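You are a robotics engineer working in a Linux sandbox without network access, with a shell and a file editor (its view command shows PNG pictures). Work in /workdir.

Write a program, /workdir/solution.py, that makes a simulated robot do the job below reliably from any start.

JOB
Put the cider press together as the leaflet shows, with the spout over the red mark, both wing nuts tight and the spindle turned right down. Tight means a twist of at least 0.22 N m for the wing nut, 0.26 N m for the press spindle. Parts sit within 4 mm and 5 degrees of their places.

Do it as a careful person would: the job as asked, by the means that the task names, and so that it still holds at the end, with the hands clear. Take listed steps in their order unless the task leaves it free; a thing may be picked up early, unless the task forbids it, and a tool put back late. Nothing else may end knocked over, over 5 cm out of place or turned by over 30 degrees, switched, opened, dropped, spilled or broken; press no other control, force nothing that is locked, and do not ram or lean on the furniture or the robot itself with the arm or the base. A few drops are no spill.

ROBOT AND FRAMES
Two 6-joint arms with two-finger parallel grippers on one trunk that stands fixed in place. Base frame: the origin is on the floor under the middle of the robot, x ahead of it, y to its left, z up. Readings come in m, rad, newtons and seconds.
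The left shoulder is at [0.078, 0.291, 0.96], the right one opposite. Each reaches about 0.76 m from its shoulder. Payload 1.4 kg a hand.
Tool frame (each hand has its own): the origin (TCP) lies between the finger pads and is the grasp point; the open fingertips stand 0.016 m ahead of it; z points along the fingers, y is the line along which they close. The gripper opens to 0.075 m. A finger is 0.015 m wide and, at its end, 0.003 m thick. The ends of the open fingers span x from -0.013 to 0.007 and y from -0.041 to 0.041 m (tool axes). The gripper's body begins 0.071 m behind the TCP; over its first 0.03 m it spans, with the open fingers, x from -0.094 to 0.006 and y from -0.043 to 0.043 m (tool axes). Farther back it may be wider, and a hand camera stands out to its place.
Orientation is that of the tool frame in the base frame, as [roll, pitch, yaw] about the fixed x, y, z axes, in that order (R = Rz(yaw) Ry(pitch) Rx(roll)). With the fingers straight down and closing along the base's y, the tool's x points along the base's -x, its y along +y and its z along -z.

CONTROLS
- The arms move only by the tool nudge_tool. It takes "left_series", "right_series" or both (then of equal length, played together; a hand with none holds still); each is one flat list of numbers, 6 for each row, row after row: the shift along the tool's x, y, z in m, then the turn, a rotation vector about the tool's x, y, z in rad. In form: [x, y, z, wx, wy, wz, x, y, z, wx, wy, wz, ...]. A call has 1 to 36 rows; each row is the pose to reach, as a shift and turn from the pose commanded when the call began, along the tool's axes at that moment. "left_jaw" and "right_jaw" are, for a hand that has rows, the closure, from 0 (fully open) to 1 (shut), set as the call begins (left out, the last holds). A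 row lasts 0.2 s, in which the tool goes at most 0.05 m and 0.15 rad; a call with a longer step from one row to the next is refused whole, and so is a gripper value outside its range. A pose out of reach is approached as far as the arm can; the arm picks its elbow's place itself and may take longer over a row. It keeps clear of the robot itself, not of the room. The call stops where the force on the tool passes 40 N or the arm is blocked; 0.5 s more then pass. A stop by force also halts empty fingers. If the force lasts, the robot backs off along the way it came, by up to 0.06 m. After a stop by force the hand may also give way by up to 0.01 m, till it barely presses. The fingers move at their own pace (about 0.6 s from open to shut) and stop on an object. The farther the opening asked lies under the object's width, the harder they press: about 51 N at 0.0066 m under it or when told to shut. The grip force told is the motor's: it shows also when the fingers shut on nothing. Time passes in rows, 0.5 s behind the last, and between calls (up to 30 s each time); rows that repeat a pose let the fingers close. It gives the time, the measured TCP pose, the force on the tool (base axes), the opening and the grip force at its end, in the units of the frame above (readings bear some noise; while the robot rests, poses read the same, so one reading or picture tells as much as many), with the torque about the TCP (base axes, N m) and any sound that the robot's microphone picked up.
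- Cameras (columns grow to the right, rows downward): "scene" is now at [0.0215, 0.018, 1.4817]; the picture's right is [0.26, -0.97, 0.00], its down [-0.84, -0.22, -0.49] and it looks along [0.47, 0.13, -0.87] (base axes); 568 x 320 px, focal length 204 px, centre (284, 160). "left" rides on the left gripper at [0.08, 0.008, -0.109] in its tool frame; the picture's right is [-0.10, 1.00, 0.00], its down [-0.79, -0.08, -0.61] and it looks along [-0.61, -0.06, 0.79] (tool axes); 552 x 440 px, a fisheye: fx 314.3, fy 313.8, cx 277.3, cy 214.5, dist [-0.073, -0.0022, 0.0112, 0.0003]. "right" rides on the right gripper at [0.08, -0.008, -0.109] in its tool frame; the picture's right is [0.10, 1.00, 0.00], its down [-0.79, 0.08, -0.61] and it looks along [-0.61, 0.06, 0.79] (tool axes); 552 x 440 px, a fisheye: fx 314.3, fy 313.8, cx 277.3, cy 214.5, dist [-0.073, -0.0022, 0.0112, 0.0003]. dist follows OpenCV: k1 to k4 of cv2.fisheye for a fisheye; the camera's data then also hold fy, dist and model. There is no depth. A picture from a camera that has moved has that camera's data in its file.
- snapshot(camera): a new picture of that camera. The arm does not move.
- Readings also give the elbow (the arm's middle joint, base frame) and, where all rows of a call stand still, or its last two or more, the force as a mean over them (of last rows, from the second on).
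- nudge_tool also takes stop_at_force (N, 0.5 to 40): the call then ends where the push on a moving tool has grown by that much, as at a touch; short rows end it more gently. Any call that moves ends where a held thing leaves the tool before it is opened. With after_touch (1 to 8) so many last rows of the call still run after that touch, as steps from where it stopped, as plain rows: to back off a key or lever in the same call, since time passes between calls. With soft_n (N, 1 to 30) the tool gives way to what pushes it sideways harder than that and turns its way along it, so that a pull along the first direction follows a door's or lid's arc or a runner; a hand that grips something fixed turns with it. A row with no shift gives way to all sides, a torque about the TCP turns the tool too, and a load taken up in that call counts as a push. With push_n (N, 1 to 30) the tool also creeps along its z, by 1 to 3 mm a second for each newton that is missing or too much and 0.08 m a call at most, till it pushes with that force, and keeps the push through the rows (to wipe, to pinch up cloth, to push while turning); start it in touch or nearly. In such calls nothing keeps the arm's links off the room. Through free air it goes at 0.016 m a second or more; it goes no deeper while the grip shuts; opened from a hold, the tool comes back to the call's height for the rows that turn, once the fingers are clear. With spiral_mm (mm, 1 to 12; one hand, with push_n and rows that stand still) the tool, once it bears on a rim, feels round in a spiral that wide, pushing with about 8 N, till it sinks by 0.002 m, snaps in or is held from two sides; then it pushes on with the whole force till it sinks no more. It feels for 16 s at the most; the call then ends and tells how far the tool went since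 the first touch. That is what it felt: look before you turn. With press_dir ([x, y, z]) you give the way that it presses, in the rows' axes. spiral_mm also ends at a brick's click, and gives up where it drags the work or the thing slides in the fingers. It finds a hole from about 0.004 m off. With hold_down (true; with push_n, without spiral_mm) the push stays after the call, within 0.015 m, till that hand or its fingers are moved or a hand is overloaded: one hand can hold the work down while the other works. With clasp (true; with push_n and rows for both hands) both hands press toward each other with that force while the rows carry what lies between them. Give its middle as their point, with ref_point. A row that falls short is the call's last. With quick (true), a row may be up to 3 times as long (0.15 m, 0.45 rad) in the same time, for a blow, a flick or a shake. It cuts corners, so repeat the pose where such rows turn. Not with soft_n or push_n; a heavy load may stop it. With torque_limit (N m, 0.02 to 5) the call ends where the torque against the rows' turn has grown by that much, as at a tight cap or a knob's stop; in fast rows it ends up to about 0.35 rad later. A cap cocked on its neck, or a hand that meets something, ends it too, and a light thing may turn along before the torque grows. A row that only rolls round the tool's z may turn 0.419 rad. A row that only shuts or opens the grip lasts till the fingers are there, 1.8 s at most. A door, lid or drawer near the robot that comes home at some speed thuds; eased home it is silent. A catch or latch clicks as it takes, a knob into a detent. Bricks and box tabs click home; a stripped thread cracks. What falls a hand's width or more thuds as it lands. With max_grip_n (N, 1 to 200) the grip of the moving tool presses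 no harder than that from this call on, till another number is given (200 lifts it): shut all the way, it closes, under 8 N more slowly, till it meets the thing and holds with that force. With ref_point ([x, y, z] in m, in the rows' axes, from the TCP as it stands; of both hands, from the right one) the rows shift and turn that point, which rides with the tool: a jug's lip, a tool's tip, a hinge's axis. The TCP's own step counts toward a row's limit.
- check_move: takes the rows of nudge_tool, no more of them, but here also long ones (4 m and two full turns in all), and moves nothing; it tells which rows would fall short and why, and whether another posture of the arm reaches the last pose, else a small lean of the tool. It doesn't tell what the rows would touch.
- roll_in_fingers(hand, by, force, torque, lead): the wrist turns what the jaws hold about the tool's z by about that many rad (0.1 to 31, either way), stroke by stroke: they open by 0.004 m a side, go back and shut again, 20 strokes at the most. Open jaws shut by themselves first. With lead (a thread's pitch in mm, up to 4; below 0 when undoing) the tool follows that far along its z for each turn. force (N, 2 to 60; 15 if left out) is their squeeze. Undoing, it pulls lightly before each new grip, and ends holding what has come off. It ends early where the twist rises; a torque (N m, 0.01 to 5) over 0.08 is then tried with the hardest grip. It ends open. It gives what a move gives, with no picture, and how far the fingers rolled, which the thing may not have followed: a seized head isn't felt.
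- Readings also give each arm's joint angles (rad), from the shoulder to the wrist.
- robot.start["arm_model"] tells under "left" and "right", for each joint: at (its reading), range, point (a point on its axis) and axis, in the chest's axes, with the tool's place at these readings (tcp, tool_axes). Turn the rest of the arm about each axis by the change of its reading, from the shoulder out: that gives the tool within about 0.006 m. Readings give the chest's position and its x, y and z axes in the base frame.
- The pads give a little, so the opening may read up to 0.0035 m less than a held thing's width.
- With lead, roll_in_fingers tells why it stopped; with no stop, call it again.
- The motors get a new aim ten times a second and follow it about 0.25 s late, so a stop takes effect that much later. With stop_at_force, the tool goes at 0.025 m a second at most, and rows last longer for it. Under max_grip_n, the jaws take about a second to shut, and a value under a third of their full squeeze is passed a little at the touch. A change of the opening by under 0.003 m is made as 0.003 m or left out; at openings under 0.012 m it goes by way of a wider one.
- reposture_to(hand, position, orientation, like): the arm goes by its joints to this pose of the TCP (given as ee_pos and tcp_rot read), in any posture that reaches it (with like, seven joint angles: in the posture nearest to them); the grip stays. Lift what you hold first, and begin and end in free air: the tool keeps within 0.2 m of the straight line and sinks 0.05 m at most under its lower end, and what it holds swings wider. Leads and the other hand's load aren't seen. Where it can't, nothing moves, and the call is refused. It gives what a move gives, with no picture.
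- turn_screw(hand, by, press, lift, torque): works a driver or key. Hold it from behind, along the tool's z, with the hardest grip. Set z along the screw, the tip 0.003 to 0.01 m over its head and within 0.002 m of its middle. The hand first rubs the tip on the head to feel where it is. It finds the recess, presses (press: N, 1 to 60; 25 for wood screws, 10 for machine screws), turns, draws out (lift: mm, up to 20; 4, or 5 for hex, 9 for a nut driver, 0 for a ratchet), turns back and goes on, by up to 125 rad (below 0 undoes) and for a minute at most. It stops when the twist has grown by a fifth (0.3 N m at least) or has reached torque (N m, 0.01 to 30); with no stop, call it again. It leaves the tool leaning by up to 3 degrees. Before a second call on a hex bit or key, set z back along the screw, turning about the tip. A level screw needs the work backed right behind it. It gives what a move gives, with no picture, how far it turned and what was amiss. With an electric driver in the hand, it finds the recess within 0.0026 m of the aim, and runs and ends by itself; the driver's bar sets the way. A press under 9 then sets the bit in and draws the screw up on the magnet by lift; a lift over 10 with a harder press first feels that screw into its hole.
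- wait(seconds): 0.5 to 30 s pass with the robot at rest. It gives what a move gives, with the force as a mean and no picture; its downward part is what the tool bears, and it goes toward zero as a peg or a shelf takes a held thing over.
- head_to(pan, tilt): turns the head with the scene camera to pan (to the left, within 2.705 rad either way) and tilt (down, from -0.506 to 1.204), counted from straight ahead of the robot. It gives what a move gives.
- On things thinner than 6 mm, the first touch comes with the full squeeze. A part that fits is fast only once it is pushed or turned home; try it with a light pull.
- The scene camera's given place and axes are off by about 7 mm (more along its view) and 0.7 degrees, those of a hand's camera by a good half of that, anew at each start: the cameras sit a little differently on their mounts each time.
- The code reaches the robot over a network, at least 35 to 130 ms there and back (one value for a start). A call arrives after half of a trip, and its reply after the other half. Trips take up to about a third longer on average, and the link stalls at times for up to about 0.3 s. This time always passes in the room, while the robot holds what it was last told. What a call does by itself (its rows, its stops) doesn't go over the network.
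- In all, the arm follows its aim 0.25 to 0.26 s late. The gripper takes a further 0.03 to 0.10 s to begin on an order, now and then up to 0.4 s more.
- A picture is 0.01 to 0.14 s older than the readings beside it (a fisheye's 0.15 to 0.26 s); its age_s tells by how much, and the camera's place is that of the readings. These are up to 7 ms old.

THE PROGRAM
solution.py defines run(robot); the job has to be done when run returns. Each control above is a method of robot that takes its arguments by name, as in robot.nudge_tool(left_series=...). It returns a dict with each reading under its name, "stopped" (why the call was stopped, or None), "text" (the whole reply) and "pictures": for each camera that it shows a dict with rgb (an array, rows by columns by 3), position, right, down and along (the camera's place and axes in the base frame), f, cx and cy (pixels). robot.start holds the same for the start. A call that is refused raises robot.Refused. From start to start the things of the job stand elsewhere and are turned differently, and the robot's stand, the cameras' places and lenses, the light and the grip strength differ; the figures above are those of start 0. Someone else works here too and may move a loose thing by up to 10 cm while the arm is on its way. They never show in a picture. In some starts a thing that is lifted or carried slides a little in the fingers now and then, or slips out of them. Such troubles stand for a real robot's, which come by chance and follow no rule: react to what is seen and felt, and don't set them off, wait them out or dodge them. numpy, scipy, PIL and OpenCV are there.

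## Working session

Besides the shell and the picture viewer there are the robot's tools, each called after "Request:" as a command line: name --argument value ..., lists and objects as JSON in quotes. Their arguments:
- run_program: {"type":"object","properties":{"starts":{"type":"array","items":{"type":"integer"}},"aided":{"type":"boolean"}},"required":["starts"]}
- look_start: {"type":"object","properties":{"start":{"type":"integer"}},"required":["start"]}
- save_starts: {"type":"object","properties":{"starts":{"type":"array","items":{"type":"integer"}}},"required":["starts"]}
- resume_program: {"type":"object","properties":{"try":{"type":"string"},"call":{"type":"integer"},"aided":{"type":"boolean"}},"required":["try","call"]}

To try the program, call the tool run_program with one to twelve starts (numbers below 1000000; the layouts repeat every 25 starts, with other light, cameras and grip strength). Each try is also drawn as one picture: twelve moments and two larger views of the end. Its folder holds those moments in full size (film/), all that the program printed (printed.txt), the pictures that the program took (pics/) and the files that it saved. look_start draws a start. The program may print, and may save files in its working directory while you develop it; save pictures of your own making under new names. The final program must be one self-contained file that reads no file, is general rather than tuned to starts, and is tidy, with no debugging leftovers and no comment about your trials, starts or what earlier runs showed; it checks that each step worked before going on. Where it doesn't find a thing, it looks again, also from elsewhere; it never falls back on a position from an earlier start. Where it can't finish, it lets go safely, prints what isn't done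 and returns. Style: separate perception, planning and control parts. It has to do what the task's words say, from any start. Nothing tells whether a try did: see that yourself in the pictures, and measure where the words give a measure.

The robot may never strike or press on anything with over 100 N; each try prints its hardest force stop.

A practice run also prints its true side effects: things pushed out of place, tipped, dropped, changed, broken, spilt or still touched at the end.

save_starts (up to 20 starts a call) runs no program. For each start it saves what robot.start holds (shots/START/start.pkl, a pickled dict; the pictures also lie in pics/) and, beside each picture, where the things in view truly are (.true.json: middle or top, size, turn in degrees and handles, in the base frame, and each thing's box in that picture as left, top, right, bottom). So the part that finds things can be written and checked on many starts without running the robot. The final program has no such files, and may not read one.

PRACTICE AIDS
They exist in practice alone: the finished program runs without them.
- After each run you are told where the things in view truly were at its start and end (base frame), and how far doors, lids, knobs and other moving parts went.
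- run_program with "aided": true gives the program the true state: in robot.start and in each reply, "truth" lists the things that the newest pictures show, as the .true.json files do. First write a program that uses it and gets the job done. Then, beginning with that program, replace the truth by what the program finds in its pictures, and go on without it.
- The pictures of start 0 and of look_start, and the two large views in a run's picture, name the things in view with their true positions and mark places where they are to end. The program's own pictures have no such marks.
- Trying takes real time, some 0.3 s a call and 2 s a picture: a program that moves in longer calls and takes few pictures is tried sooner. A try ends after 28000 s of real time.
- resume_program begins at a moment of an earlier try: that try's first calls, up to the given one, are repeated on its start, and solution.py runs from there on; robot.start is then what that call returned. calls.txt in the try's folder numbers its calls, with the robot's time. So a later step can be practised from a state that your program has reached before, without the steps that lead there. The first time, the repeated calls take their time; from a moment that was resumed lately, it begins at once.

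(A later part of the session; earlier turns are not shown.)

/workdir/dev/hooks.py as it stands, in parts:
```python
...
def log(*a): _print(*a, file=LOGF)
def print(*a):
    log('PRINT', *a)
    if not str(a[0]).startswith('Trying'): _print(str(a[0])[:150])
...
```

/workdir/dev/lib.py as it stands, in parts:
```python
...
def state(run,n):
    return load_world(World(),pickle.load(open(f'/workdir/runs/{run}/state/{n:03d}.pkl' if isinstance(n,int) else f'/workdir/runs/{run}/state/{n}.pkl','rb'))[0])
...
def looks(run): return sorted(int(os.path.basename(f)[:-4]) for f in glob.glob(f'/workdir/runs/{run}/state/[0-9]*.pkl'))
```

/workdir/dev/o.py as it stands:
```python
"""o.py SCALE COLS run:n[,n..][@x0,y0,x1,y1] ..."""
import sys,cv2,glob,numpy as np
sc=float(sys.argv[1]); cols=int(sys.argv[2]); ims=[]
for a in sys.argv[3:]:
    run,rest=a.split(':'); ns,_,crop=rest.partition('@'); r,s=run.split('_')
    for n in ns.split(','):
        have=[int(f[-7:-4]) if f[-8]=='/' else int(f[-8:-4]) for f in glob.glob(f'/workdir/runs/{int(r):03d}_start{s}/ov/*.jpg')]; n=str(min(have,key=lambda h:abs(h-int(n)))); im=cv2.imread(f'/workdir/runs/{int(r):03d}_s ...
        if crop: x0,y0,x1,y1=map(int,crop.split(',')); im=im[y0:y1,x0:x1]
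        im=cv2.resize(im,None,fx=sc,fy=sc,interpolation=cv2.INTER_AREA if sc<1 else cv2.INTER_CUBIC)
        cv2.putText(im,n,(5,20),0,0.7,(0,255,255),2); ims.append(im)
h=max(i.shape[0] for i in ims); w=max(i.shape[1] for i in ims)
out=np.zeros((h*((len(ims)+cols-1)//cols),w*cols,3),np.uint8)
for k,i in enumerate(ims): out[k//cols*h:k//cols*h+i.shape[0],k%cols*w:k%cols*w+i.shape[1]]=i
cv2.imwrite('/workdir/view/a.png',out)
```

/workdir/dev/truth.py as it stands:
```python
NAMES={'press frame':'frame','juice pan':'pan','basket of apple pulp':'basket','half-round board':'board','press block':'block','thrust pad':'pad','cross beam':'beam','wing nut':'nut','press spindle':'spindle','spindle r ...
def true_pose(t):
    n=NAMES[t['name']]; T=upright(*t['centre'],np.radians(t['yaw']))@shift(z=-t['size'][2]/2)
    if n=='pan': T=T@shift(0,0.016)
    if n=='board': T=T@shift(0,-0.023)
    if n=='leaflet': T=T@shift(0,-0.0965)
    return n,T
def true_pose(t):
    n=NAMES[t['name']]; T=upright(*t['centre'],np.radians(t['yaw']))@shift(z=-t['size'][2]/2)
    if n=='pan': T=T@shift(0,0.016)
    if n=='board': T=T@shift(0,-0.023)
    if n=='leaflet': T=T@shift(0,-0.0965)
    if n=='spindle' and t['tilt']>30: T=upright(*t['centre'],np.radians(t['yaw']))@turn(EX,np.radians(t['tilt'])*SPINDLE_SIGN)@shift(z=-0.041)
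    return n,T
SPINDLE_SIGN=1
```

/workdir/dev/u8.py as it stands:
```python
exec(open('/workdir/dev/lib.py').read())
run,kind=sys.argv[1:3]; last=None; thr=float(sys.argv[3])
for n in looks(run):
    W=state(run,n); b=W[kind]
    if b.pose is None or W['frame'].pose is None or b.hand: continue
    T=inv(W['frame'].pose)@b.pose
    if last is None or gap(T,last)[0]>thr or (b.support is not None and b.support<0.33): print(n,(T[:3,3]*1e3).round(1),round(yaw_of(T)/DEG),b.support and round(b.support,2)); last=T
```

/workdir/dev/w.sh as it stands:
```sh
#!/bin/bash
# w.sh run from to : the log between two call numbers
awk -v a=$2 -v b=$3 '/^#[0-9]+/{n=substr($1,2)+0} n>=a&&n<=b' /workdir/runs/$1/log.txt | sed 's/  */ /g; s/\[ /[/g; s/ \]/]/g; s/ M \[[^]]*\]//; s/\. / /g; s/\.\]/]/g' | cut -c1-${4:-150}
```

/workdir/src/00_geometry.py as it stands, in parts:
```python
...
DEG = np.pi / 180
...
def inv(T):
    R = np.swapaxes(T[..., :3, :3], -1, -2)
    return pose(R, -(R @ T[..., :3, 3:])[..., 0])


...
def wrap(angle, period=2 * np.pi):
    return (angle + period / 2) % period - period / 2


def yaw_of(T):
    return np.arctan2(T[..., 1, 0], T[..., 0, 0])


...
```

View /workdir/view/a.png

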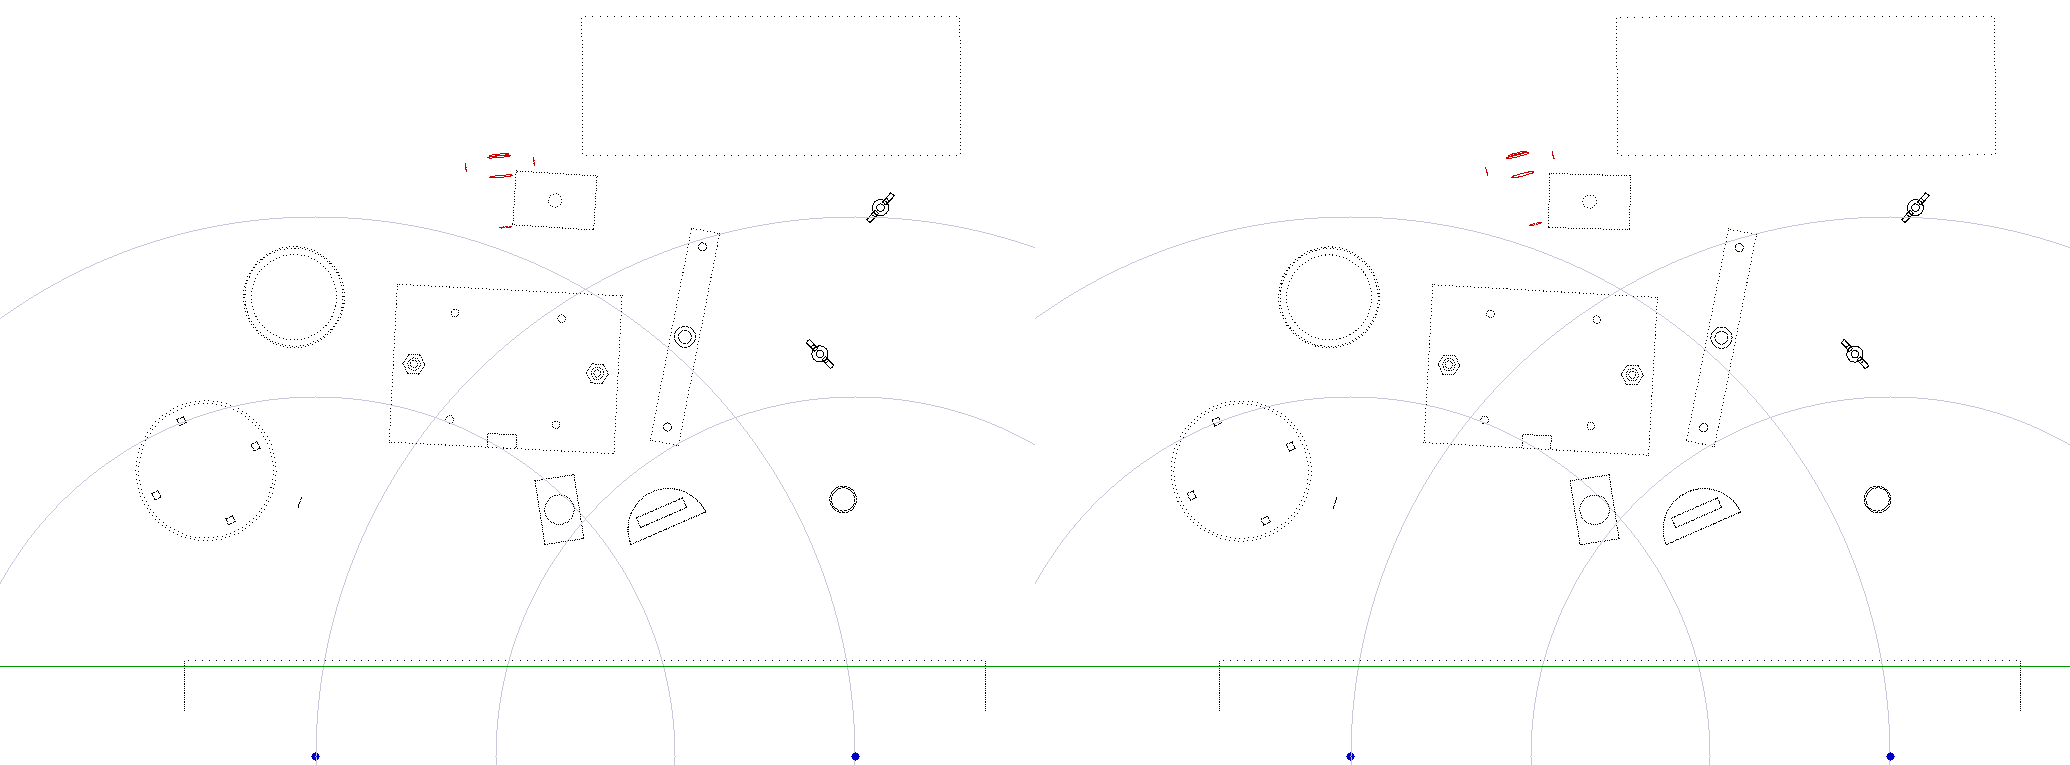

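```bash
cd /workdir && grep -l max_grip dev/*.py old/*/*.py; grep -n max_grip dev/ex*.py | cut -c1-200; python dev/u8.py 031_start197 block 0.0007; grep -E "straighten|handle|keep_at|let_go" runs/031_start197/log.txt | cut -c1-150
```

```text
dev/ex8.py
dev/ex8.py:45:            hand.grip(0, max_grip_n=40)
13 [ 131.8 -158.7   -0. ] 24 0.67
15 [ 130.5 -158.     0. ] 24 0.75
28 [ 131.  -158.1   -0.5] 24 0.83
72 [ 130.6 -157.3    0.1] 24 0.79
93 [ 131.1 -158.1    0.1] 25 0.83
123 [ 131.9 -157.8    0.1] 25 0.87
154 [ 131.  -157.4    0.1] 25 None
176 [ 131.2 -158.6    0.1] 24 None
180 [ 130.8 -153.7    0.1] 25 None
186 [ 132.  -156.9    0.2] 25 None
216 [ 131.5 -158.1    0.3] 25 0.82
220 [ 130.4 -157.7    0.3] 24 0.87
235 [  0.7  -0.4 134.2] 178 0.66
238 [  0.2   1.  134.3] 178 0.63
282 [  0.7   1.9 134.2] 178 0.62
291 [ -0.2  -0.4 134.2] 179 0.63
303 [ -0.1  -1.6 134.2] 179 0.52
308 [ -0.5  -3.5 134.3] 180 0.87
332 [ -0.8  -2.7 134.2] 179 0.73
396 [ -1.5  -3.  134.3] 180 0.71
746 [ -0.2  -0.4 134.5] 179 0.59
761 [  0.1  -2.8 134.6] 177 0.71
776 [  2.2  -2.7 134.6] 178 None
789 [  1.   -2.1 134.6] 178 None
810 [  0.1  -1.6 134.6] 178 None
813 [  0.7  -2.2 134.6] 178 None
833 [  0.1  -2.7 134.6] 178 None
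912 [  0.4  -4.3 134.6] 178 0.74
> let_go pan [-1.1 -1.4 26.2] yaw -0 tilt 0.1 TRUE [-2 -1 26] yaw 0 tilt 0 
> keep_at pan done at 211s real 301 cpu 59 
> let_go basket [ 0.1  0.6 30.4] yaw 162 tilt 0.2 TRUE [-1  0 30] yaw 113 tilt 0 
> keep_at basket done at 249s real 350 cpu 69 
> straighten basket True [ 0.1  0.6 30.4] yaw 162 tilt 0.2 TRUE [-1  0 30] yaw 113 tilt 0 
> let_go board [ -1.9   1.3 102.4] yaw -180 tilt 0.1 TRUE [  0   1 102] yaw -180 tilt 0 
> keep_at board done at 293s real 397 cpu 75 
> straighten basket True [-1.5  0.4 30.7] yaw 162 tilt 0.1 TRUE [-1  0 30] yaw 113 tilt 0 
> let_go board [311.8  40.7   0.8] yaw 79 tilt 0.3 TRUE [311  38   0] yaw 78 tilt 0 
> let_go board [ -0.2  -0.8 102.4] yaw -0 tilt 0.1 TRUE [  1   0 102] yaw 179 tilt 0 
> keep_at board done at 382s real 505 cpu 94 
> straighten basket True [-0.6  0.4 30.6] yaw 162 tilt 0.2 TRUE [-1  0 30] yaw 113 tilt 0 
> straighten board True [  1.2   0.6 102.8] yaw 180 tilt 0.1 TRUE [  1   0 102] yaw 179 tilt 0 
> straighten board True [ -0.2  -0.8 102.4] yaw -0 tilt 0.1 TRUE [  1   0 102] yaw 179 tilt 0 
> let_go block [  0.2   1.  134.3] yaw 178 tilt 0.1 TRUE [ -1   0 134] yaw 178 tilt 0 
> keep_at block done at 414s real 542 cpu 100 
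> let_go pad [ 174.9 -106.4    0.3] yaw 35 tilt 0.1 TRUE [ 173 -108    0] yaw 113 tilt 0 
> let_go pad [  1.2   2.9 150.5] yaw 30 tilt 0.1 TRUE [  1   3 150] yaw 107 tilt 0 
> keep_at pad done at 489s real 616 cpu 112 
> handle block l w44 lean 10 (3s)
> straighten block True [ -0.3  -2.  134.3] yaw 179 tilt 0.2 TRUE [ -1  -3 134] yaw 179 tilt 0 
> let_go beam [ -0.6  -1.2 182.2] yaw -180 tilt 0.2 TRUE [ -1  -1 182] yaw 0 tilt 0 
> keep_at beam done at 556s real 716 cpu 126 
> keep_at nut done at 986s real 1174 cpu 155 
> keep_at nut done at 1357s real 1565 cpu 178 
> handle block r w44 lean 51 (3s)
> straighten block True [  0.1  -2.8 134.6] yaw 177 tilt 0.1 TRUE [  0  -5 134] yaw 177 tilt 0 
> keep_at spindle done at 1903s real 2160 cpu 244 
```

```bash
cd /workdir && cat dev/t9.py; python dev/t9.py 031; python dev/t9.py 030; ./dev/w.sh 031_start198 165 200 170
```

```text
exec(open('/workdir/dev/lib.py').read())
for d in sorted(glob.glob('/workdir/runs/'+sys.argv[1]+'_start*')):
    run=os.path.basename(d); out=[]
    for n in (8,10,4,11,12,9):
        if not os.path.exists(f'{d}/state/fit{n}.pkl'): continue
        W=state(run,f'fit{n}'); T=inv(W['frame'].pose)@W['block'].pose
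        out.append(f"{wrap(yaw_of(T),np.pi)/DEG:4.1f}/{norm(T[:2,3])*1e3:.1f}")
    print(run,' '.join(out), 'blocks laid', open(d+'/log.txt').read().count('let_go block'), 'nudges', open(d+'/log.txt').read().count('> nudge'))
031_start175 -2.2/1.4 -2.2/1.4 -2.3/1.2 -0.7/1.5  0.6/2.3  1.1/2.2 blocks laid 1 nudges 0
031_start179 -2.0/1.1 -1.6/0.5 -1.3/1.9 -0.6/1.3  0.8/1.4  1.7/1.5 blocks laid 4 nudges 0
031_start180 -2.3/0.7 -2.5/1.1 -2.2/1.5 -1.2/0.8 -1.0/0.9  1.3/1.6 blocks laid 1 nudges 0
031_start181 -2.1/0.9 -1.7/2.0 -1.7/2.0 -0.5/2.5  1.1/1.6  2.2/1.4 blocks laid 3 nudges 0
031_start183 -2.2/0.4 -2.4/0.8 -2.3/0.9 -0.9/1.6  0.0/0.9  0.8/1.0 blocks laid 1 nudges 0
031_start186 -2.1/0.5 -2.0/1.0 -2.0/1.1 -0.5/1.4  1.0/0.5  1.4/2.3 blocks laid 1 nudges 0
031_start189 -1.9/0.8 -2.1/0.4 -2.1/0.4 -0.8/0.4  0.0/0.2  1.2/0.5 blocks laid 1 nudges 0
031_start190 -2.2/0.3 -2.1/0.9 -2.0/0.9 -0.4/0.4  1.1/0.9  2.5/1.0 blocks laid 3 nudges 0
031_start197 -1.8/1.0 -1.7/2.0 -0.5/2.9  0.8/3.6  2.1/3.0 -1.0/4.4 blocks laid 1 nudges 0
031_start198 -2.3/1.9 -2.6/2.4  0.1/0.5  1.7/1.5  3.1/0.7  4.5/0.8 blocks laid 2 nudges 0
030_start151 -2.0/1.1 -2.0/1.5 -1.7/1.3 -1.1/1.4  0.7/1.3  1.9/1.4 blocks laid 1 nudges 0
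030_start155 -2.4/0.7 -2.3/0.5 -2.0/0.2 -0.8/0.3 -0.8/1.1 blocks laid 1 nudges 0
030_start160 -2.6/0.2 -2.5/0.2 -2.2/1.2 -0.9/1.1  0.3/0.8  1.6/1.2 blocks laid 1 nudges 0
030_start161 -2.0/1.0 -1.9/1.1 -1.9/1.0 -0.9/2.2  0.6/1.9 blocks laid 1 nudges 0
030_start165 -2.0/0.7 -1.8/0.8 -2.1/0.6 -0.4/0.4  0.6/1.0  1.9/1.3 blocks laid 2 nudges 0
030_start166 -1.8/1.5 -1.7/1.5 -2.2/2.5 -0.2/1.9  0.8/1.3  1.9/1.3 blocks laid 1 nudges 0
030_start167 -2.0/0.3 -1.9/1.0 -1.6/1.2  0.0/1.0  1.3/1.1  2.2/1.0 blocks laid 1 nudges 0
030_start170 -1.9/0.7 -1.7/1.4 -1.7/1.2 -1.0/2.2  0.5/2.5 -1.7/0.5 blocks laid 1 nudges 0
030_start172  blocks laid 0 nudges 0
030_start173 -1.9/0.3 -1.8/2.7 -0.9/1.9  0.9/1.8  2.3/1.3  3.1/1.0 blocks laid 3 nudges 0
#165 292s r n2 [4.3 -2.7 -0.2] [0.4 -0.2 -0.5] F [8 -6 6] w 60.0 
#166 293s r n2 [0.9 -1.3 0.5] [0.2 -0.1 -0.2] F [-8 -4 8] w 60.0 
#167 294s r n2 [0.2 -1.1 0.3] [0.2 0.3 0] F [2 -5 7] w 60.0 
#168 296s r n1 [0 0 0] [0 0 0] {'jaw': 1.0} F [7 -5 6] w 43.5 
#169 300s r n18 [54.9 -18.9 18.5] [-1.7 -0.4 6] F [-7 0 4] w 43.5 
#170 301s r n2 [0.9 -6.7 3.3] [1.3 -0.1 -0.4] F [-3 -2 7] w 43.5 
#171 302s r n1 [0 0 0] [0 0 0] {'jaw': 0.19} F [-4 -2 6] w 60.3 
#172 303s r n5 [12.9 6.8 -27.5] [-1 0.7 -0.2] F [1 0 -2] w 60.3 
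 see#173 lea0.89(2.2mm,0.0) bea0.78 blo0.82(7.2mm,3.4) spi0.43(3.7mm,2.9) pad0.38 nut0.59(1.8mm,0.0) 0.5s
> haul block [314.5 180.6 -0.2] yaw 73 tilt 0.1 TRUE [312 181 0] yaw -107 tilt 0 
> transfer block r w44 lean 37 final False 
#174 311s r n28 [-28.8 6.6 -16.4] [-28.5 5.7 -175.2] {'jaw': 0.2} F [-8 0 0] w 60.3 
 see#175 fra0.69 lea0.96(3.1mm,0.6) pan0.64(1.3mm,0.1) bas0.38 bea0.76(1.2mm,0.2) res0.83(1.9mm,0.3) blo0.84 spi0.55 nut0.65(1.6mm,1.1) 1.2s
#176 313s r n4 [-7.5 1.6 21.3] [-1 0.6 1.1] F [-14 0 1] w 60.3 
#177 315s r n5 [1.1 -1.4 18.6] [0.2 0.2 0.1] F [-9 0 2] w 60.3 
#178 316s r n2 [1.3 -0.6 0.2] [0.2 0.3 0.2] F [-8 -1 2] w 60.3 
 see#179 fra0.58 lea0.77 pan0.57 bas0.55 bea0.63 blo0.80 spi0.45 nut0.43 0.4s
#180 318s r n2 [-2.3 1.1 -2.7] [0.2 0.2 -0.2] F [12 0 -3] w 60.3 
#181 318s r n2 [-0.9 -1.5 -0.3] [0.1 -0.3 -0.2] F [-10 0 0] w 60.3 
#182 320s r n2 [0.9 0.7 1.1] [-0.1 -0.1 -0] F [-6 0 1] w 60.3 
#183 321s r n1 [0 0 0] [0 0 0] {'jaw': 1.0} F [5 1 0] w 43.5 
#184 323s r n6 [-15.5 1.2 -22.1] [-0 0.1 0.2] F [-2 0 -1] w 43.5 
 see#185 fra0.67 lea0.92 pan0.66 bas0.48 bea0.76 blo*0.82(1.1mm,0.3) spi0.26 nut0.63 0.8s
PRINT Trying again: no place to put the block down.
PRINT Trying again: no place to put the block down.
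PRINT Trying again: no place to put the block down.
PRINT Trying again: no place to put the block down.
PRINT Trying again: no place to put the block down.
PRINT Trying again: no place to put the block down.
PRINT Trying again: no place to put the block down.
#186 334s r n36 [-334.9 444.5 181.4] [-4.7 -4.1 -9.1] F [1 3 0] w 43.5 
#187 335s r n3 [30.3 -0.2 21.8] [-0.8 3 1] F [4 8 0] w 43.5 
 see#188 fra0.62(1.4mm,0.5) blo*0.76(12.0mm,1.5) 0.3s
#189 337s r n7 [23.2 -7.1 26.7] [0.5 1.1 0] F [-1 -1 2] w 43.5 
#190 339s r n4 [3.2 0.8 5.9] [0.1 -0 -0.4] F [-3 -6 3] w 43.5 
#191 340s r n2 [-1.7 1 -1] [-0.2 0 0.1] F [4 8 1] w 43.5 
#192 341s r n1 [0 0 0] [0 0 0] {'jaw': 0.2} F [0 2 1] w 60.3 
#193 343s r n6 [-0.6 -0 -37.3] [-0.1 -0 0] F [4 9 -1] w 60.3 
 see#194 fra0.51(1.2mm,0.0) blo0.88(1.3mm,0.5) 0.6s
> let_go block [-152.2 -159.6 0.9] yaw 83 tilt 0.2 TRUE [-152 -161 0] yaw -97 tilt 0 
> transfer block l w44 lean 15 final True 
#195 351s r n32 [459.4 -44.5 -658.1] [52.2 15.6 120.6] {'jaw': 0.0} F [3 -3 3] w 75.0 
#196 354s l n12 [192.4 -189.7 218.6] [-7.7 -0.8 -27.2] {'jaw': 0.2} F [1 0 2] w 60.0 
 see#197 fra0.59 pan0.58 blo0.87(3.2mm,0.4) 0.5s
#198 356s l n4 [-0.1 2.5 22.4] [-0.2 -0.2 -0.5] F [0 -1 3] w 60.0 
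#199 358s l n5 [-1.9 -2.1 20.8] [0.3 -0.1 0.1] F [-1 0 2] w 60.0 
 see#200 fra0.56 blo0.84 0.4s
```

```bash
cd /workdir && ./dev/w.sh 031_start197 280 309 170; echo; ./dev/w.sh 031_start197 735 762 170
```

```text
#281 496s l n9 [-2.1 -0.3 39.8] [-10.1 6 -43.5] {'jaw': 0.19} F [-5 2 -1] w 60.9 
 see#282 fra0.63 lea0.80 pan0.63 bas0.54 bea0.78 res0.77 boa0.71 boa0.80 blo0.62 spi0.56 pad0.67 0.5s
#283 498s l n4 [3.4 -0.5 17] [-0.5 0.4 0.3] F [0 0 1] w 60.9 
#284 500s l n5 [2.2 0.1 15.9] [-0.2 0.1 -0] F [-2 1 2] w 60.9 
 see#285 fra0.62 lea0.66 pan0.64 bas0.56 bea0.76 boa0.60 boa0.70 blo0.63 pad0.59 0.4s
#286 501s l n2 [0 0.8 0.8] [-0.1 -0 -0.1] F [-1 -1 2] w 60.9 
#287 502s l n1 [0 0 0] [0 0 0] {'jaw': 1.0} F [-1 1 1] w 43.5 
#288 504s l n3 [2.4 1.2 0.6] [-0.3 0.2 -0.7] F [6 -3 4] w 43.5 
#289 505s l n2 [1 0.5 -0.3] [0 0.1 -0.2] F [1 0 2] w 43.5 
#290 506s l n2 [1.1 0 -0.4] [0 0.2 -0.1] F [7 -1 4] w 43.5 
 see#291 fra0.62 lea0.74 pan0.65 bas0.56 bea0.75 res0.76 boa0.58 boa0.86 blo0.52(2.3mm,0.1) pad0.55(2.3mm,0.0) 0.6s
#292 507s l n2 [1.5 1.2 -0.3] [-0 -0.2 0.1] F [8 -4 3] w 43.5 
#293 508s l n2 [0.9 -0.1 -0.1] [-0.1 0.2 0.2] F [7 -3 3] w 43.5 
#294 509s l n2 [0.8 -0.2 -0.1] [-0.1 0.3 0.2] F [-5 2 0] w 43.5 
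 see#295 fra0.62 lea0.77 pan0.62 bas0.56 bea0.77 res0.84 boa0.46 boa0.87 blo0.55(1.6mm,0.1) pad0.56(1.2mm,0.0) 0.6s
#296 511s l n2 [-0.7 -0.2 0.1] [-0.2 0.1 -0.2] F [-6 3 0] w 43.5 
#297 512s l n2 [-1 -0.2 0] [0 -0.1 -0.1] F [-5 2 1] w 43.5 
#298 513s l n2 [-1 -0.4 -0] [0 -0.3 0.1] F [-6 2 0] w 43.5 
 see#299 fra0.62 lea0.80 pan0.63 bas0.54 bea0.77 res0.77 boa0.47 boa0.84 blo0.52(1.2mm,0.2) pad0.50 0.6s
> shift_home block [-0.1 -1.6 134.2] yaw 179 tilt 0.2 TRUE [-1 -3 134] yaw 179 tilt 0 
#300 514s l n2 [0.4 0 -0.3] [-0.1 0.2 -0.1] F [5 -1 4] w 43.5 
#301 516s l n1 [0 0 0] [0 0 0] {'jaw': 0.19} F [0 0 0] w 60.3 
#302 517s l n5 [-4.3 0.3 -29.6] [0.1 -0 0.1] F [5 -1 0] w 60.3 
 see#303 fra0.62 lea0.80 pan0.63 bas0.54 bea0.78 res0.76 boa0.62 boa0.75 blo0.66 spi0.55 pad0.64(1.4mm,0.0) 0.7s
> straighten block True [-0.3 -2 134.3] yaw 179 tilt 0.2 TRUE [-1 -3 134] yaw 179 tilt 0 
> transfer beam l w32 lean 30 final True 
#304 523s l n19 [22.1 -230.5 114.1] [-3.6 -20.9 -12.9] {'jaw': 0.36} F [0 1 1] w 48.3 
 see#305 fra0.52 lea0.88(2.2mm,0.1) pan0.62(2.6mm,0.1) bas0.53(2.7mm,0.0) bea0.92 boa0.74(1.1mm,0.3) blo0.87 spi0.67(1.8mm,0.7) nut0.62 1.7s
#306 526s l n4 [-0.7 0.7 20.5] [-0.2 -0.1 -0.1] F [-6 7 2] w 48.3 
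#307 528s l n5 [0.2 -1.4 20] [0.1 -0.1 0.1] F [-6 7 2] w 48.3 
 see#308 fra0.48 lea0.86 pan0.64 bas0.65 bea0.89 nut0.50 0.7s
#309 529s l n2 [-1.1 0.4 0.9] [0.1 0 0] F [-6 5 1] w 48.3 

#736 1372s r n4 [13.1 -2.4 10.9] [0.6 0.3 -0.4] F [-3 -8 -2] w 59.7 
#737 1373s r n4 [9.1 1.5 8.9] [-0.1 -0.3 0.4] F [0 0 2] w 59.7 
#738 1374s r n2 [0.8 0.6 1.3] [-0.1 -0.2 0.3] F [0 2 -1] w 59.7 
#739 1375s r n2 [-2.2 0.6 -0.9] [-0.1 -0.1 0.2] F [-2 -6 -2] w 59.7 
 see#740 fra0.59 lea0.77 pan0.75 bas0.49 bea0.80 res0.63 boa0.66 boa0.74 blo0.59 pad0.47 0.3s
#741 1376s r n2 [-0.5 -1.6 0.1] [0.3 0.1 -0] F [4 10 0] w 59.7 
#742 1377s r n2 [-1.5 0.6 -0.8] [-0 -0 0.1] F [-2 -2 -2] w 59.7 
#743 1379s r n1 [0 0 0] [0 0 0] {'jaw': 1.0} F [-2 -6 0] w 43.5 
#744 1380s r n5 [-1.4 0.7 1.8] [2.5 0.1 2] F [-4 -10 0] w 43.5 
#745 1381s r n3 [-0.3 -0.1 1.1] [0.3 -0.5 0.3] F [-3 -10 0] w 43.5 
 see#746 fra0.56 lea0.80 pan0.84 bas0.47 bea0.84 res0.72 boa0.67 boa0.82 blo0.70(4.0mm,0.0) pad0.44 0.3s
#747 1383s r n3 [3 -0.2 -3.5] [-0.1 0.2 0.1] F [5 10 2] w 43.5 
#748 1384s r n2 [1.2 -0.6 -1.2] [-0.2 0.4 -0.2] F [2 4 0] w 43.5 
#749 1385s r n2 [1 0.5 -1] [-0.2 0.4 -0.1] F [4 9 0] w 43.5 
 see#750 fra0.56 lea0.77 pan0.83 bas0.48 bea0.81 res0.71 boa0.65 boa0.82 blo0.71(1.6mm,0.2) pad0.55(2.2mm,0.0) 0.3s
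#751 1386s r n2 [0.5 0.7 -0.6] [0.2 -0.2 0.3] F [-3 -8 -1] w 43.5 
#752 1387s r n2 [0.1 0.6 -0.2] [-0 -0.1 0.3] F [-4 -10 -1] w 43.5 
#753 1388s r n2 [-0.6 0.7 1.1] [-0.1 -0.2 0.1] F [-4 -11 0] w 43.5 
 see#754 fra0.58 lea0.79 pan0.78 bas0.48 bea0.84 res0.72 boa0.64 boa0.83 blo0.76 pad0.49 0.3s
> shift_home block [0 0.1 134.6] yaw 179 tilt 0.1 TRUE [0 -5 134] yaw 177 tilt 0 
#755 1390s r n2 [0.5 -0.1 -0.7] [0.1 0.2 -0] F [4 6 2] w 43.5 
#756 1391s r n1 [0 0 0] [0 0 0] {'jaw': 0.2} F [5 10 0] w 60.3 
#757 1392s r n5 [-22.4 0.2 -17.2] [-0 -0.3 0.1] F [-2 -5 -2] w 60.3 
 see#758 fra0.62 lea0.75 pan0.93 bas0.56 bea0.80 res0.73 boa0.59 boa0.87 blo0.71(3.1mm,1.1) pad0.62 nut0.65 nut0.58 0.6s
> straighten block True [0.1 -2.8 134.6] yaw 177 tilt 0.1 TRUE [0 -5 134] yaw 177 tilt 0 
> transfer spindle NONE 
> haul spindle l w9 lean 30 c2.8 hop [-34.5 72.6 0] -27.1 (3s)
#759 1403s r n28 [-19.3 -678.5 -254.5] [30.9 36 37.9] {'jaw': 0.0} F [-2 3 -4] w 75.0 
#760 1408s l n23 [54.8 -568.4 238.7] [30 -32.3 134] {'jaw': 0.62} F [-8 2 1] w 28.5 
 see#761 fra0.55 lea0.80 pan0.54 bas0.52 res0.82 spi0.52(3.2mm,2.7) 0.6s
#762 1410s l n4 [8.6 -5.6 15.1] [-0.1 0.1 0.1] F [-9 2 1] w 28.5 
```

```bash
cd /workdir && grep -h -B1 -A0 -E "^> (shift_home)" runs/0{27,29,30,31}_*/log.txt | grep shift_home | wc -l; for f in runs/0{27,29,30,31}_*/log.txt; do grep -E "^> (handle|shift_home|straighten)" $f | grep -A2 handle | sed "s|^|$(echo $f | cut -c6-17) |" | cut -c1-140; done; cat dev/ex14.py
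```

```text
6
030_start161 > handle block r w44 lean 49 (3s)
030_start161 > shift_home block [ -0.8   0.7 134.8] yaw -1 tilt 0.0 TRUE [ -2   0 134] yaw -179 tilt 0 
030_start161 > straighten block True [ -2.6  -0.2 134.8] yaw 1 tilt 0.0 TRUE [ -3  -1 134] yaw -179 tilt 0 
030_start170 > handle block l w44 lean 43 (2s)
030_start170 > shift_home block [ -0.8   0.4 134.6] yaw 178 tilt 0.2 TRUE [  0   0 134] yaw 178 tilt 0 
030_start170 > straighten block True [ -0.3   0.7 134.6] yaw 178 tilt 0.2 TRUE [  0   0 134] yaw 178 tilt 0 
030_start173 > handle block l w44 lean 12 (2s)
030_start173 > shift_home block [ -0.6  -1.3 134.4] yaw 179 tilt 0.1 TRUE [ -1  -2 134] yaw -1 tilt 0 
030_start173 > straighten block True [ -0.7  -1.4 134.4] yaw 179 tilt 0.1 TRUE [ -1  -2 134] yaw -1 tilt 0 
031_start197 > handle block l w44 lean 10 (3s)
031_start197 > shift_home block [ -0.1  -1.6 134.2] yaw 179 tilt 0.2 TRUE [ -1  -3 134] yaw 179 tilt 0 
031_start197 > straighten block True [ -0.3  -2.  134.3] yaw 179 tilt 0.2 TRUE [ -1  -3 134] yaw 179 tilt 0 
031_start197 > handle block r w44 lean 51 (3s)
031_start197 > shift_home block [  0.    0.1 134.6] yaw 179 tilt 0.1 TRUE [  0  -5 134] yaw 177 tilt 0 
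031_start197 > straighten block True [  0.1  -2.8 134.6] yaw 177 tilt 0.1 TRUE [  0  -5 134] yaw 177 tilt 0 
031_start198 > handle block l w44 lean 13 (2s)
031_start198 > shift_home block [ -0.2   0.5 134.3] yaw -0 tilt 0.2 TRUE [ -1   0 134] yaw 180 tilt 0 
031_start198 > straighten block True [ -0.4  -0.1 134.3] yaw 0 tilt 0.2 TRUE [ -1   0 134] yaw 180 tilt 0 


def run(robot):
    A = restore(robot, '/workdir/runs/027_start127/state/fit11.pkl'); W = A.world; SPY.n = 565
    load_world(W, pickle.load(open('/workdir/runs/027_start127/state/566.pkl', 'rb'))[0])
    h = A.hands['right']; h._read(robot.start); h.aim = h.reading; b = W.load('right'); A.busy = 'right'
    def show(tag):
        A.look(h); t = [u for u in SPY.truth if u['name'] in ('wing nut', 'press frame', 'cross beam')]
        log('T', tag, rel(A, b), true_rel(A, b), (h.reading[:3, 3] * 1e3).round(1), [(u['centre'], u['tilt']) for u in t if u['centre'][1] < 0.05])
    show('above')
    seat = nearest_seat(W, type(b)('nut', b.block)) if 0 else None
    for dz in (-0.003, -0.003, -0.002):
        h.send([shift(z=dz) @ h.aim] * 2); show(dz)
```

```bash
cd /workdir && python dev/o.py 0.6 3 31_197:735,740,746,754,758,299; grep -E "^#(744|745|747|748|749|75[1-7]) " runs/031_start197/log.txt | cut -c1-150; sed -n 740,760p runs/031_start197/calls.txt | cut -c1-200
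```

```text
#744 1380s r n5 [-1.4  0.7  1.8] [2.5 0.1 2. ]  F [ -4 -10   0] M [0.05, 0.08, 0.06] w 43.5   
#745 1381s r n3 [-0.3 -0.1  1.1] [ 0.3 -0.5  0.3]  F [ -3 -10   0] M [0.04, 0.05, 0.09] w 43.5   
#747 1383s r n3 [ 3.  -0.2 -3.5] [-0.1  0.2  0.1]  F [ 5 10  2] M [-0.04, 0.1, 0.07] w 43.5   
#748 1384s r n2 [ 1.2 -0.6 -1.2] [-0.2  0.4 -0.2]  F [2 4 0] M [0.04, 0.01, 0.0] w 43.5   
#749 1385s r n2 [ 1.   0.5 -1. ] [-0.2  0.4 -0.1]  F [4 9 0] M [0.03, -0.06, -0.01] w 43.5   
#751 1386s r n2 [ 0.5  0.7 -0.6] [ 0.2 -0.2  0.3]  F [-3 -8 -1] M [0.05, -0.06, 0.0] w 43.5   
#752 1387s r n2 [ 0.1  0.6 -0.2] [-0.  -0.1  0.3]  F [ -4 -10  -1] M [0.06, -0.04, -0.04] w 43.5   
#753 1388s r n2 [-0.6  0.7  1.1] [-0.1 -0.2  0.1]  F [ -4 -11   0] M [0.02, -0.02, 0.0] w 43.5   
#755 1390s r n2 [ 0.5 -0.1 -0.7] [ 0.1  0.2 -0. ]  F [4 6 2] M [-0.04, 0.01, 0.09] w 43.5   
#756 1391s r n1 [0. 0. 0.] [0. 0. 0.] {'jaw': 0.2} F [ 5 10  0] M [-0.04, 0.03, -0.01] w 60.3   
#757 1392s r n5 [-22.4   0.2 -17.2] [-0.  -0.3  0.1]  F [-2 -5 -2] M [0.06, -0.01, 0.04] w 60.3   
740 1374.9 s snapshot
741 1376.2 s nudge_tool
742 1377.2 s nudge_tool
743 1378.7 s nudge_tool
744 1380.2 s nudge_tool
745 1381.4 s nudge_tool
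746 1381.5 s snapshot
747 1383.0 s nudge_tool
748 1384.0 s nudge_tool
749 1385.0 s nudge_tool
750 1385.0 s snapshot
751 1386.5 s nudge_tool
752 1387.4 s nudge_tool
753 1388.4 s nudge_tool
754 1388.4 s snapshot
755 1389.8 s nudge_tool
756 1390.7 s nudge_tool
757 1392.3 s nudge_tool
758 1392.3 s snapshot
759 1402.9 s nudge_tool
760 1408.1 s nudge_tool
```

View /workdir/view/a.png

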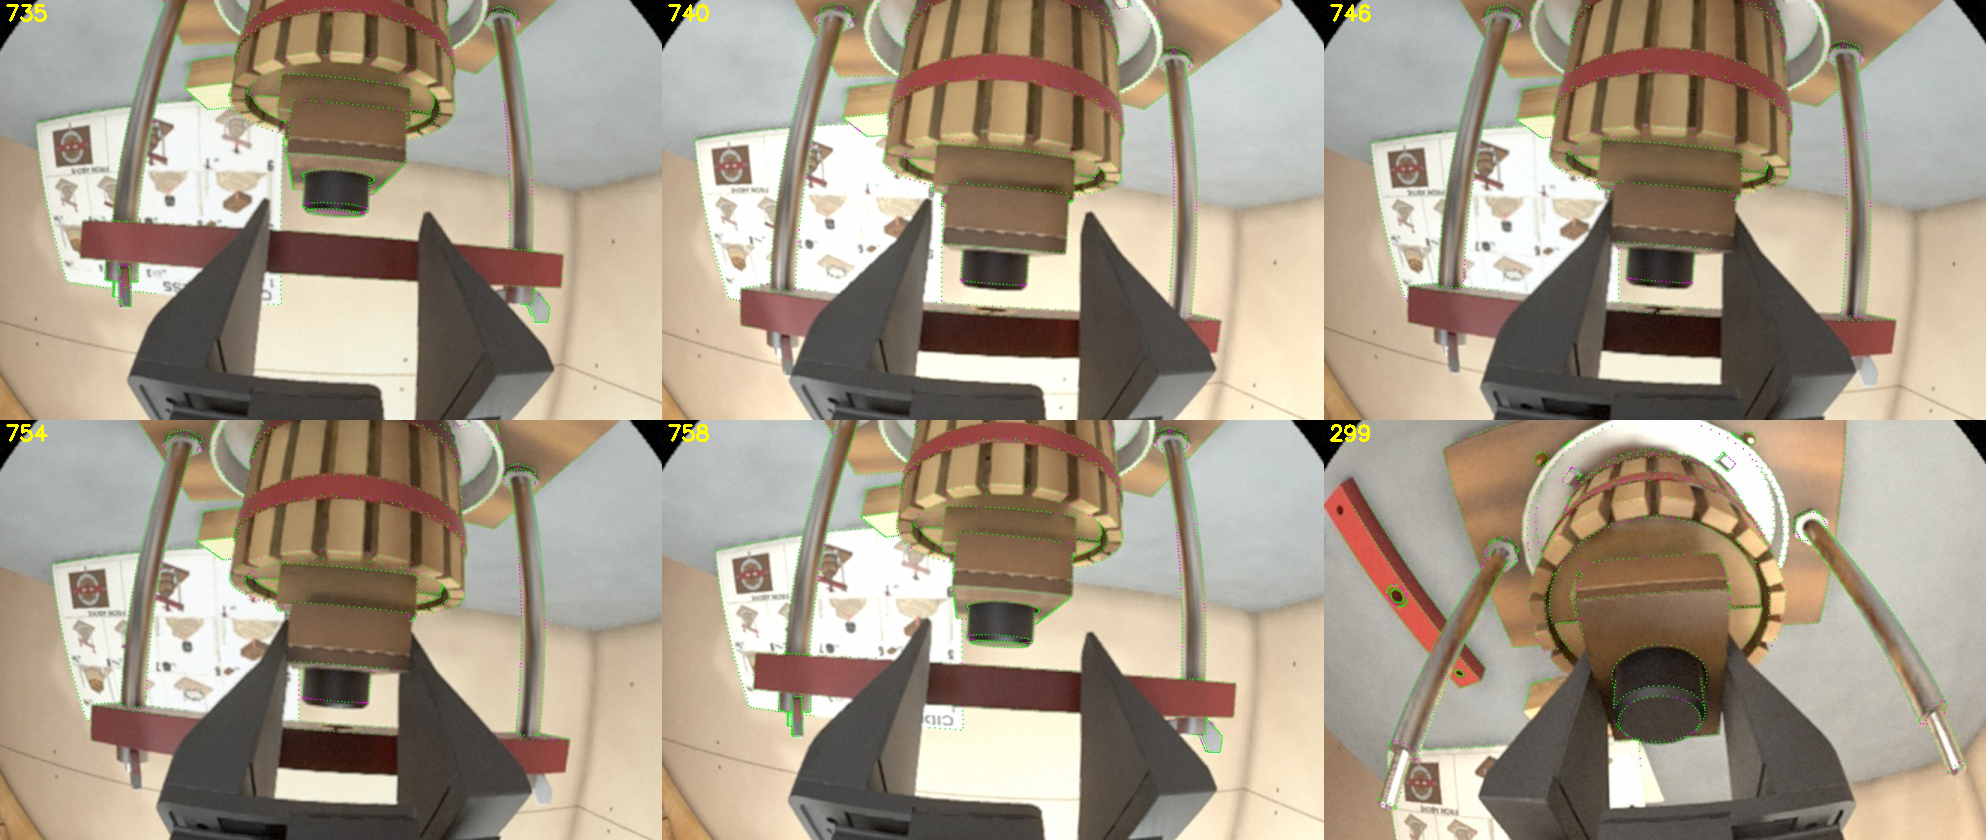

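```bash
cd /workdir && cat > dev/v2.py <<'E'
exec(open('/workdir/dev/lib.py').read())
for run in sys.argv[1:]:
    times={int(l.split()[0]):float(l.split()[1]) for l in open(f'/workdir/runs/{run}/calls.txt') if l[0].isdigit()}
    out=[];last=-99
    for n in looks(run):
        W=state(run,n); b=W['block']
        if not b.fitted or b.support is None or times[n]-last<45: continue
        T=inv(W['frame'].pose)@b.pose; last=times[n]
        out.append(f"{times[n]:.0f}:{wrap(yaw_of(T),np.pi)/DEG:.1f}({yaw_of(W['frame'].pose)/DEG:.1f})")
    print(run,' '.join(out)); os.system(f"grep keep_at runs/{run}/log.txt | tail -6 | awk '{{printf \"%s %s \",$3,$6}}'; echo")
E
python dev/v2.py 031_start190 031_start198 031_start181
```

```text
block 374s pad 408s beam 444s nut 901s nut 1262s spindle 1638s 
block 378s pad 417s beam 479s nut 896s nut 1303s spindle 1676s 
block 352s pad 394s beam 434s nut 872s nut 1189s spindle 1571s 
031_start190 348:-2.2(-92.0) 400:-2.2(-92.0) 456:-2.0(-92.0) 511:-1.8(-92.4) 561:-1.5(-92.2) 610:-1.4(-92.3) 665:-1.1(-92.5) 715:-1.2(-92.5) 769:-0.9(-92.4) 821:-0.6(-92.4) 872:-0.5(-92.4) 934:-0.4(-92.2) 1002:0.1(-92.4) 1058:0.4(-92.3) 1130:0.6(-92.3) 1209:0.9(-92.1) 1269:1.1(-92.2) 1322:1.1(-92.3) 1372:1.2(-92.4) 1422:1.5(-92.2) 1470:1.8(-92.4) 1516:2.2(-92.3) 1563:2.2(-92.4) 1609:2.3(-92.3)
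031_start198 379:-2.2(-93.0) 425:-2.6(-92.6) 471:-0.2(-92.3) 522:0.1(-92.8) 572:0.2(-93.0) 620:0.4(-92.7) 682:0.7(-92.7) 728:1.0(-92.9) 778:1.1(-92.8) 838:1.5(-92.7) 885:1.6(-93.0) 956:1.9(-92.7) 1026:2.1(-92.9) 1077:2.2(-92.8) 1133:2.5(-92.9) 1188:2.8(-92.9) 1246:3.1(-92.8) 1292:3.1(-92.7) 1362:3.1(-92.6) 1428:3.2(-92.7) 1492:3.4(-92.7) 1538:3.6(-92.8) 1603:3.9(-92.9) 1649:4.3(-92.6)
031_start181 332:-2.2(84.1) 385:-2.2(84.2) 434:-1.8(84.1) 492:-1.6(84.0) 543:-1.4(84.0) 593:-2.3(84.0) 643:-1.7(83.9) 694:-1.6(83.9) 748:-1.1(83.9) 797:-1.0(84.0) 847:-0.6(83.9) 906:-0.1(84.2) 1004:0.2(84.2) 1109:0.4(84.4) 1198:1.1(84.2) 1255:1.3(84.1) 1301:1.4(84.3) 1346:1.3(84.2) 1395:1.5(84.2) 1440:1.6(84.2) 1488:1.7(84.3) 1547:2.0(84.3)
```

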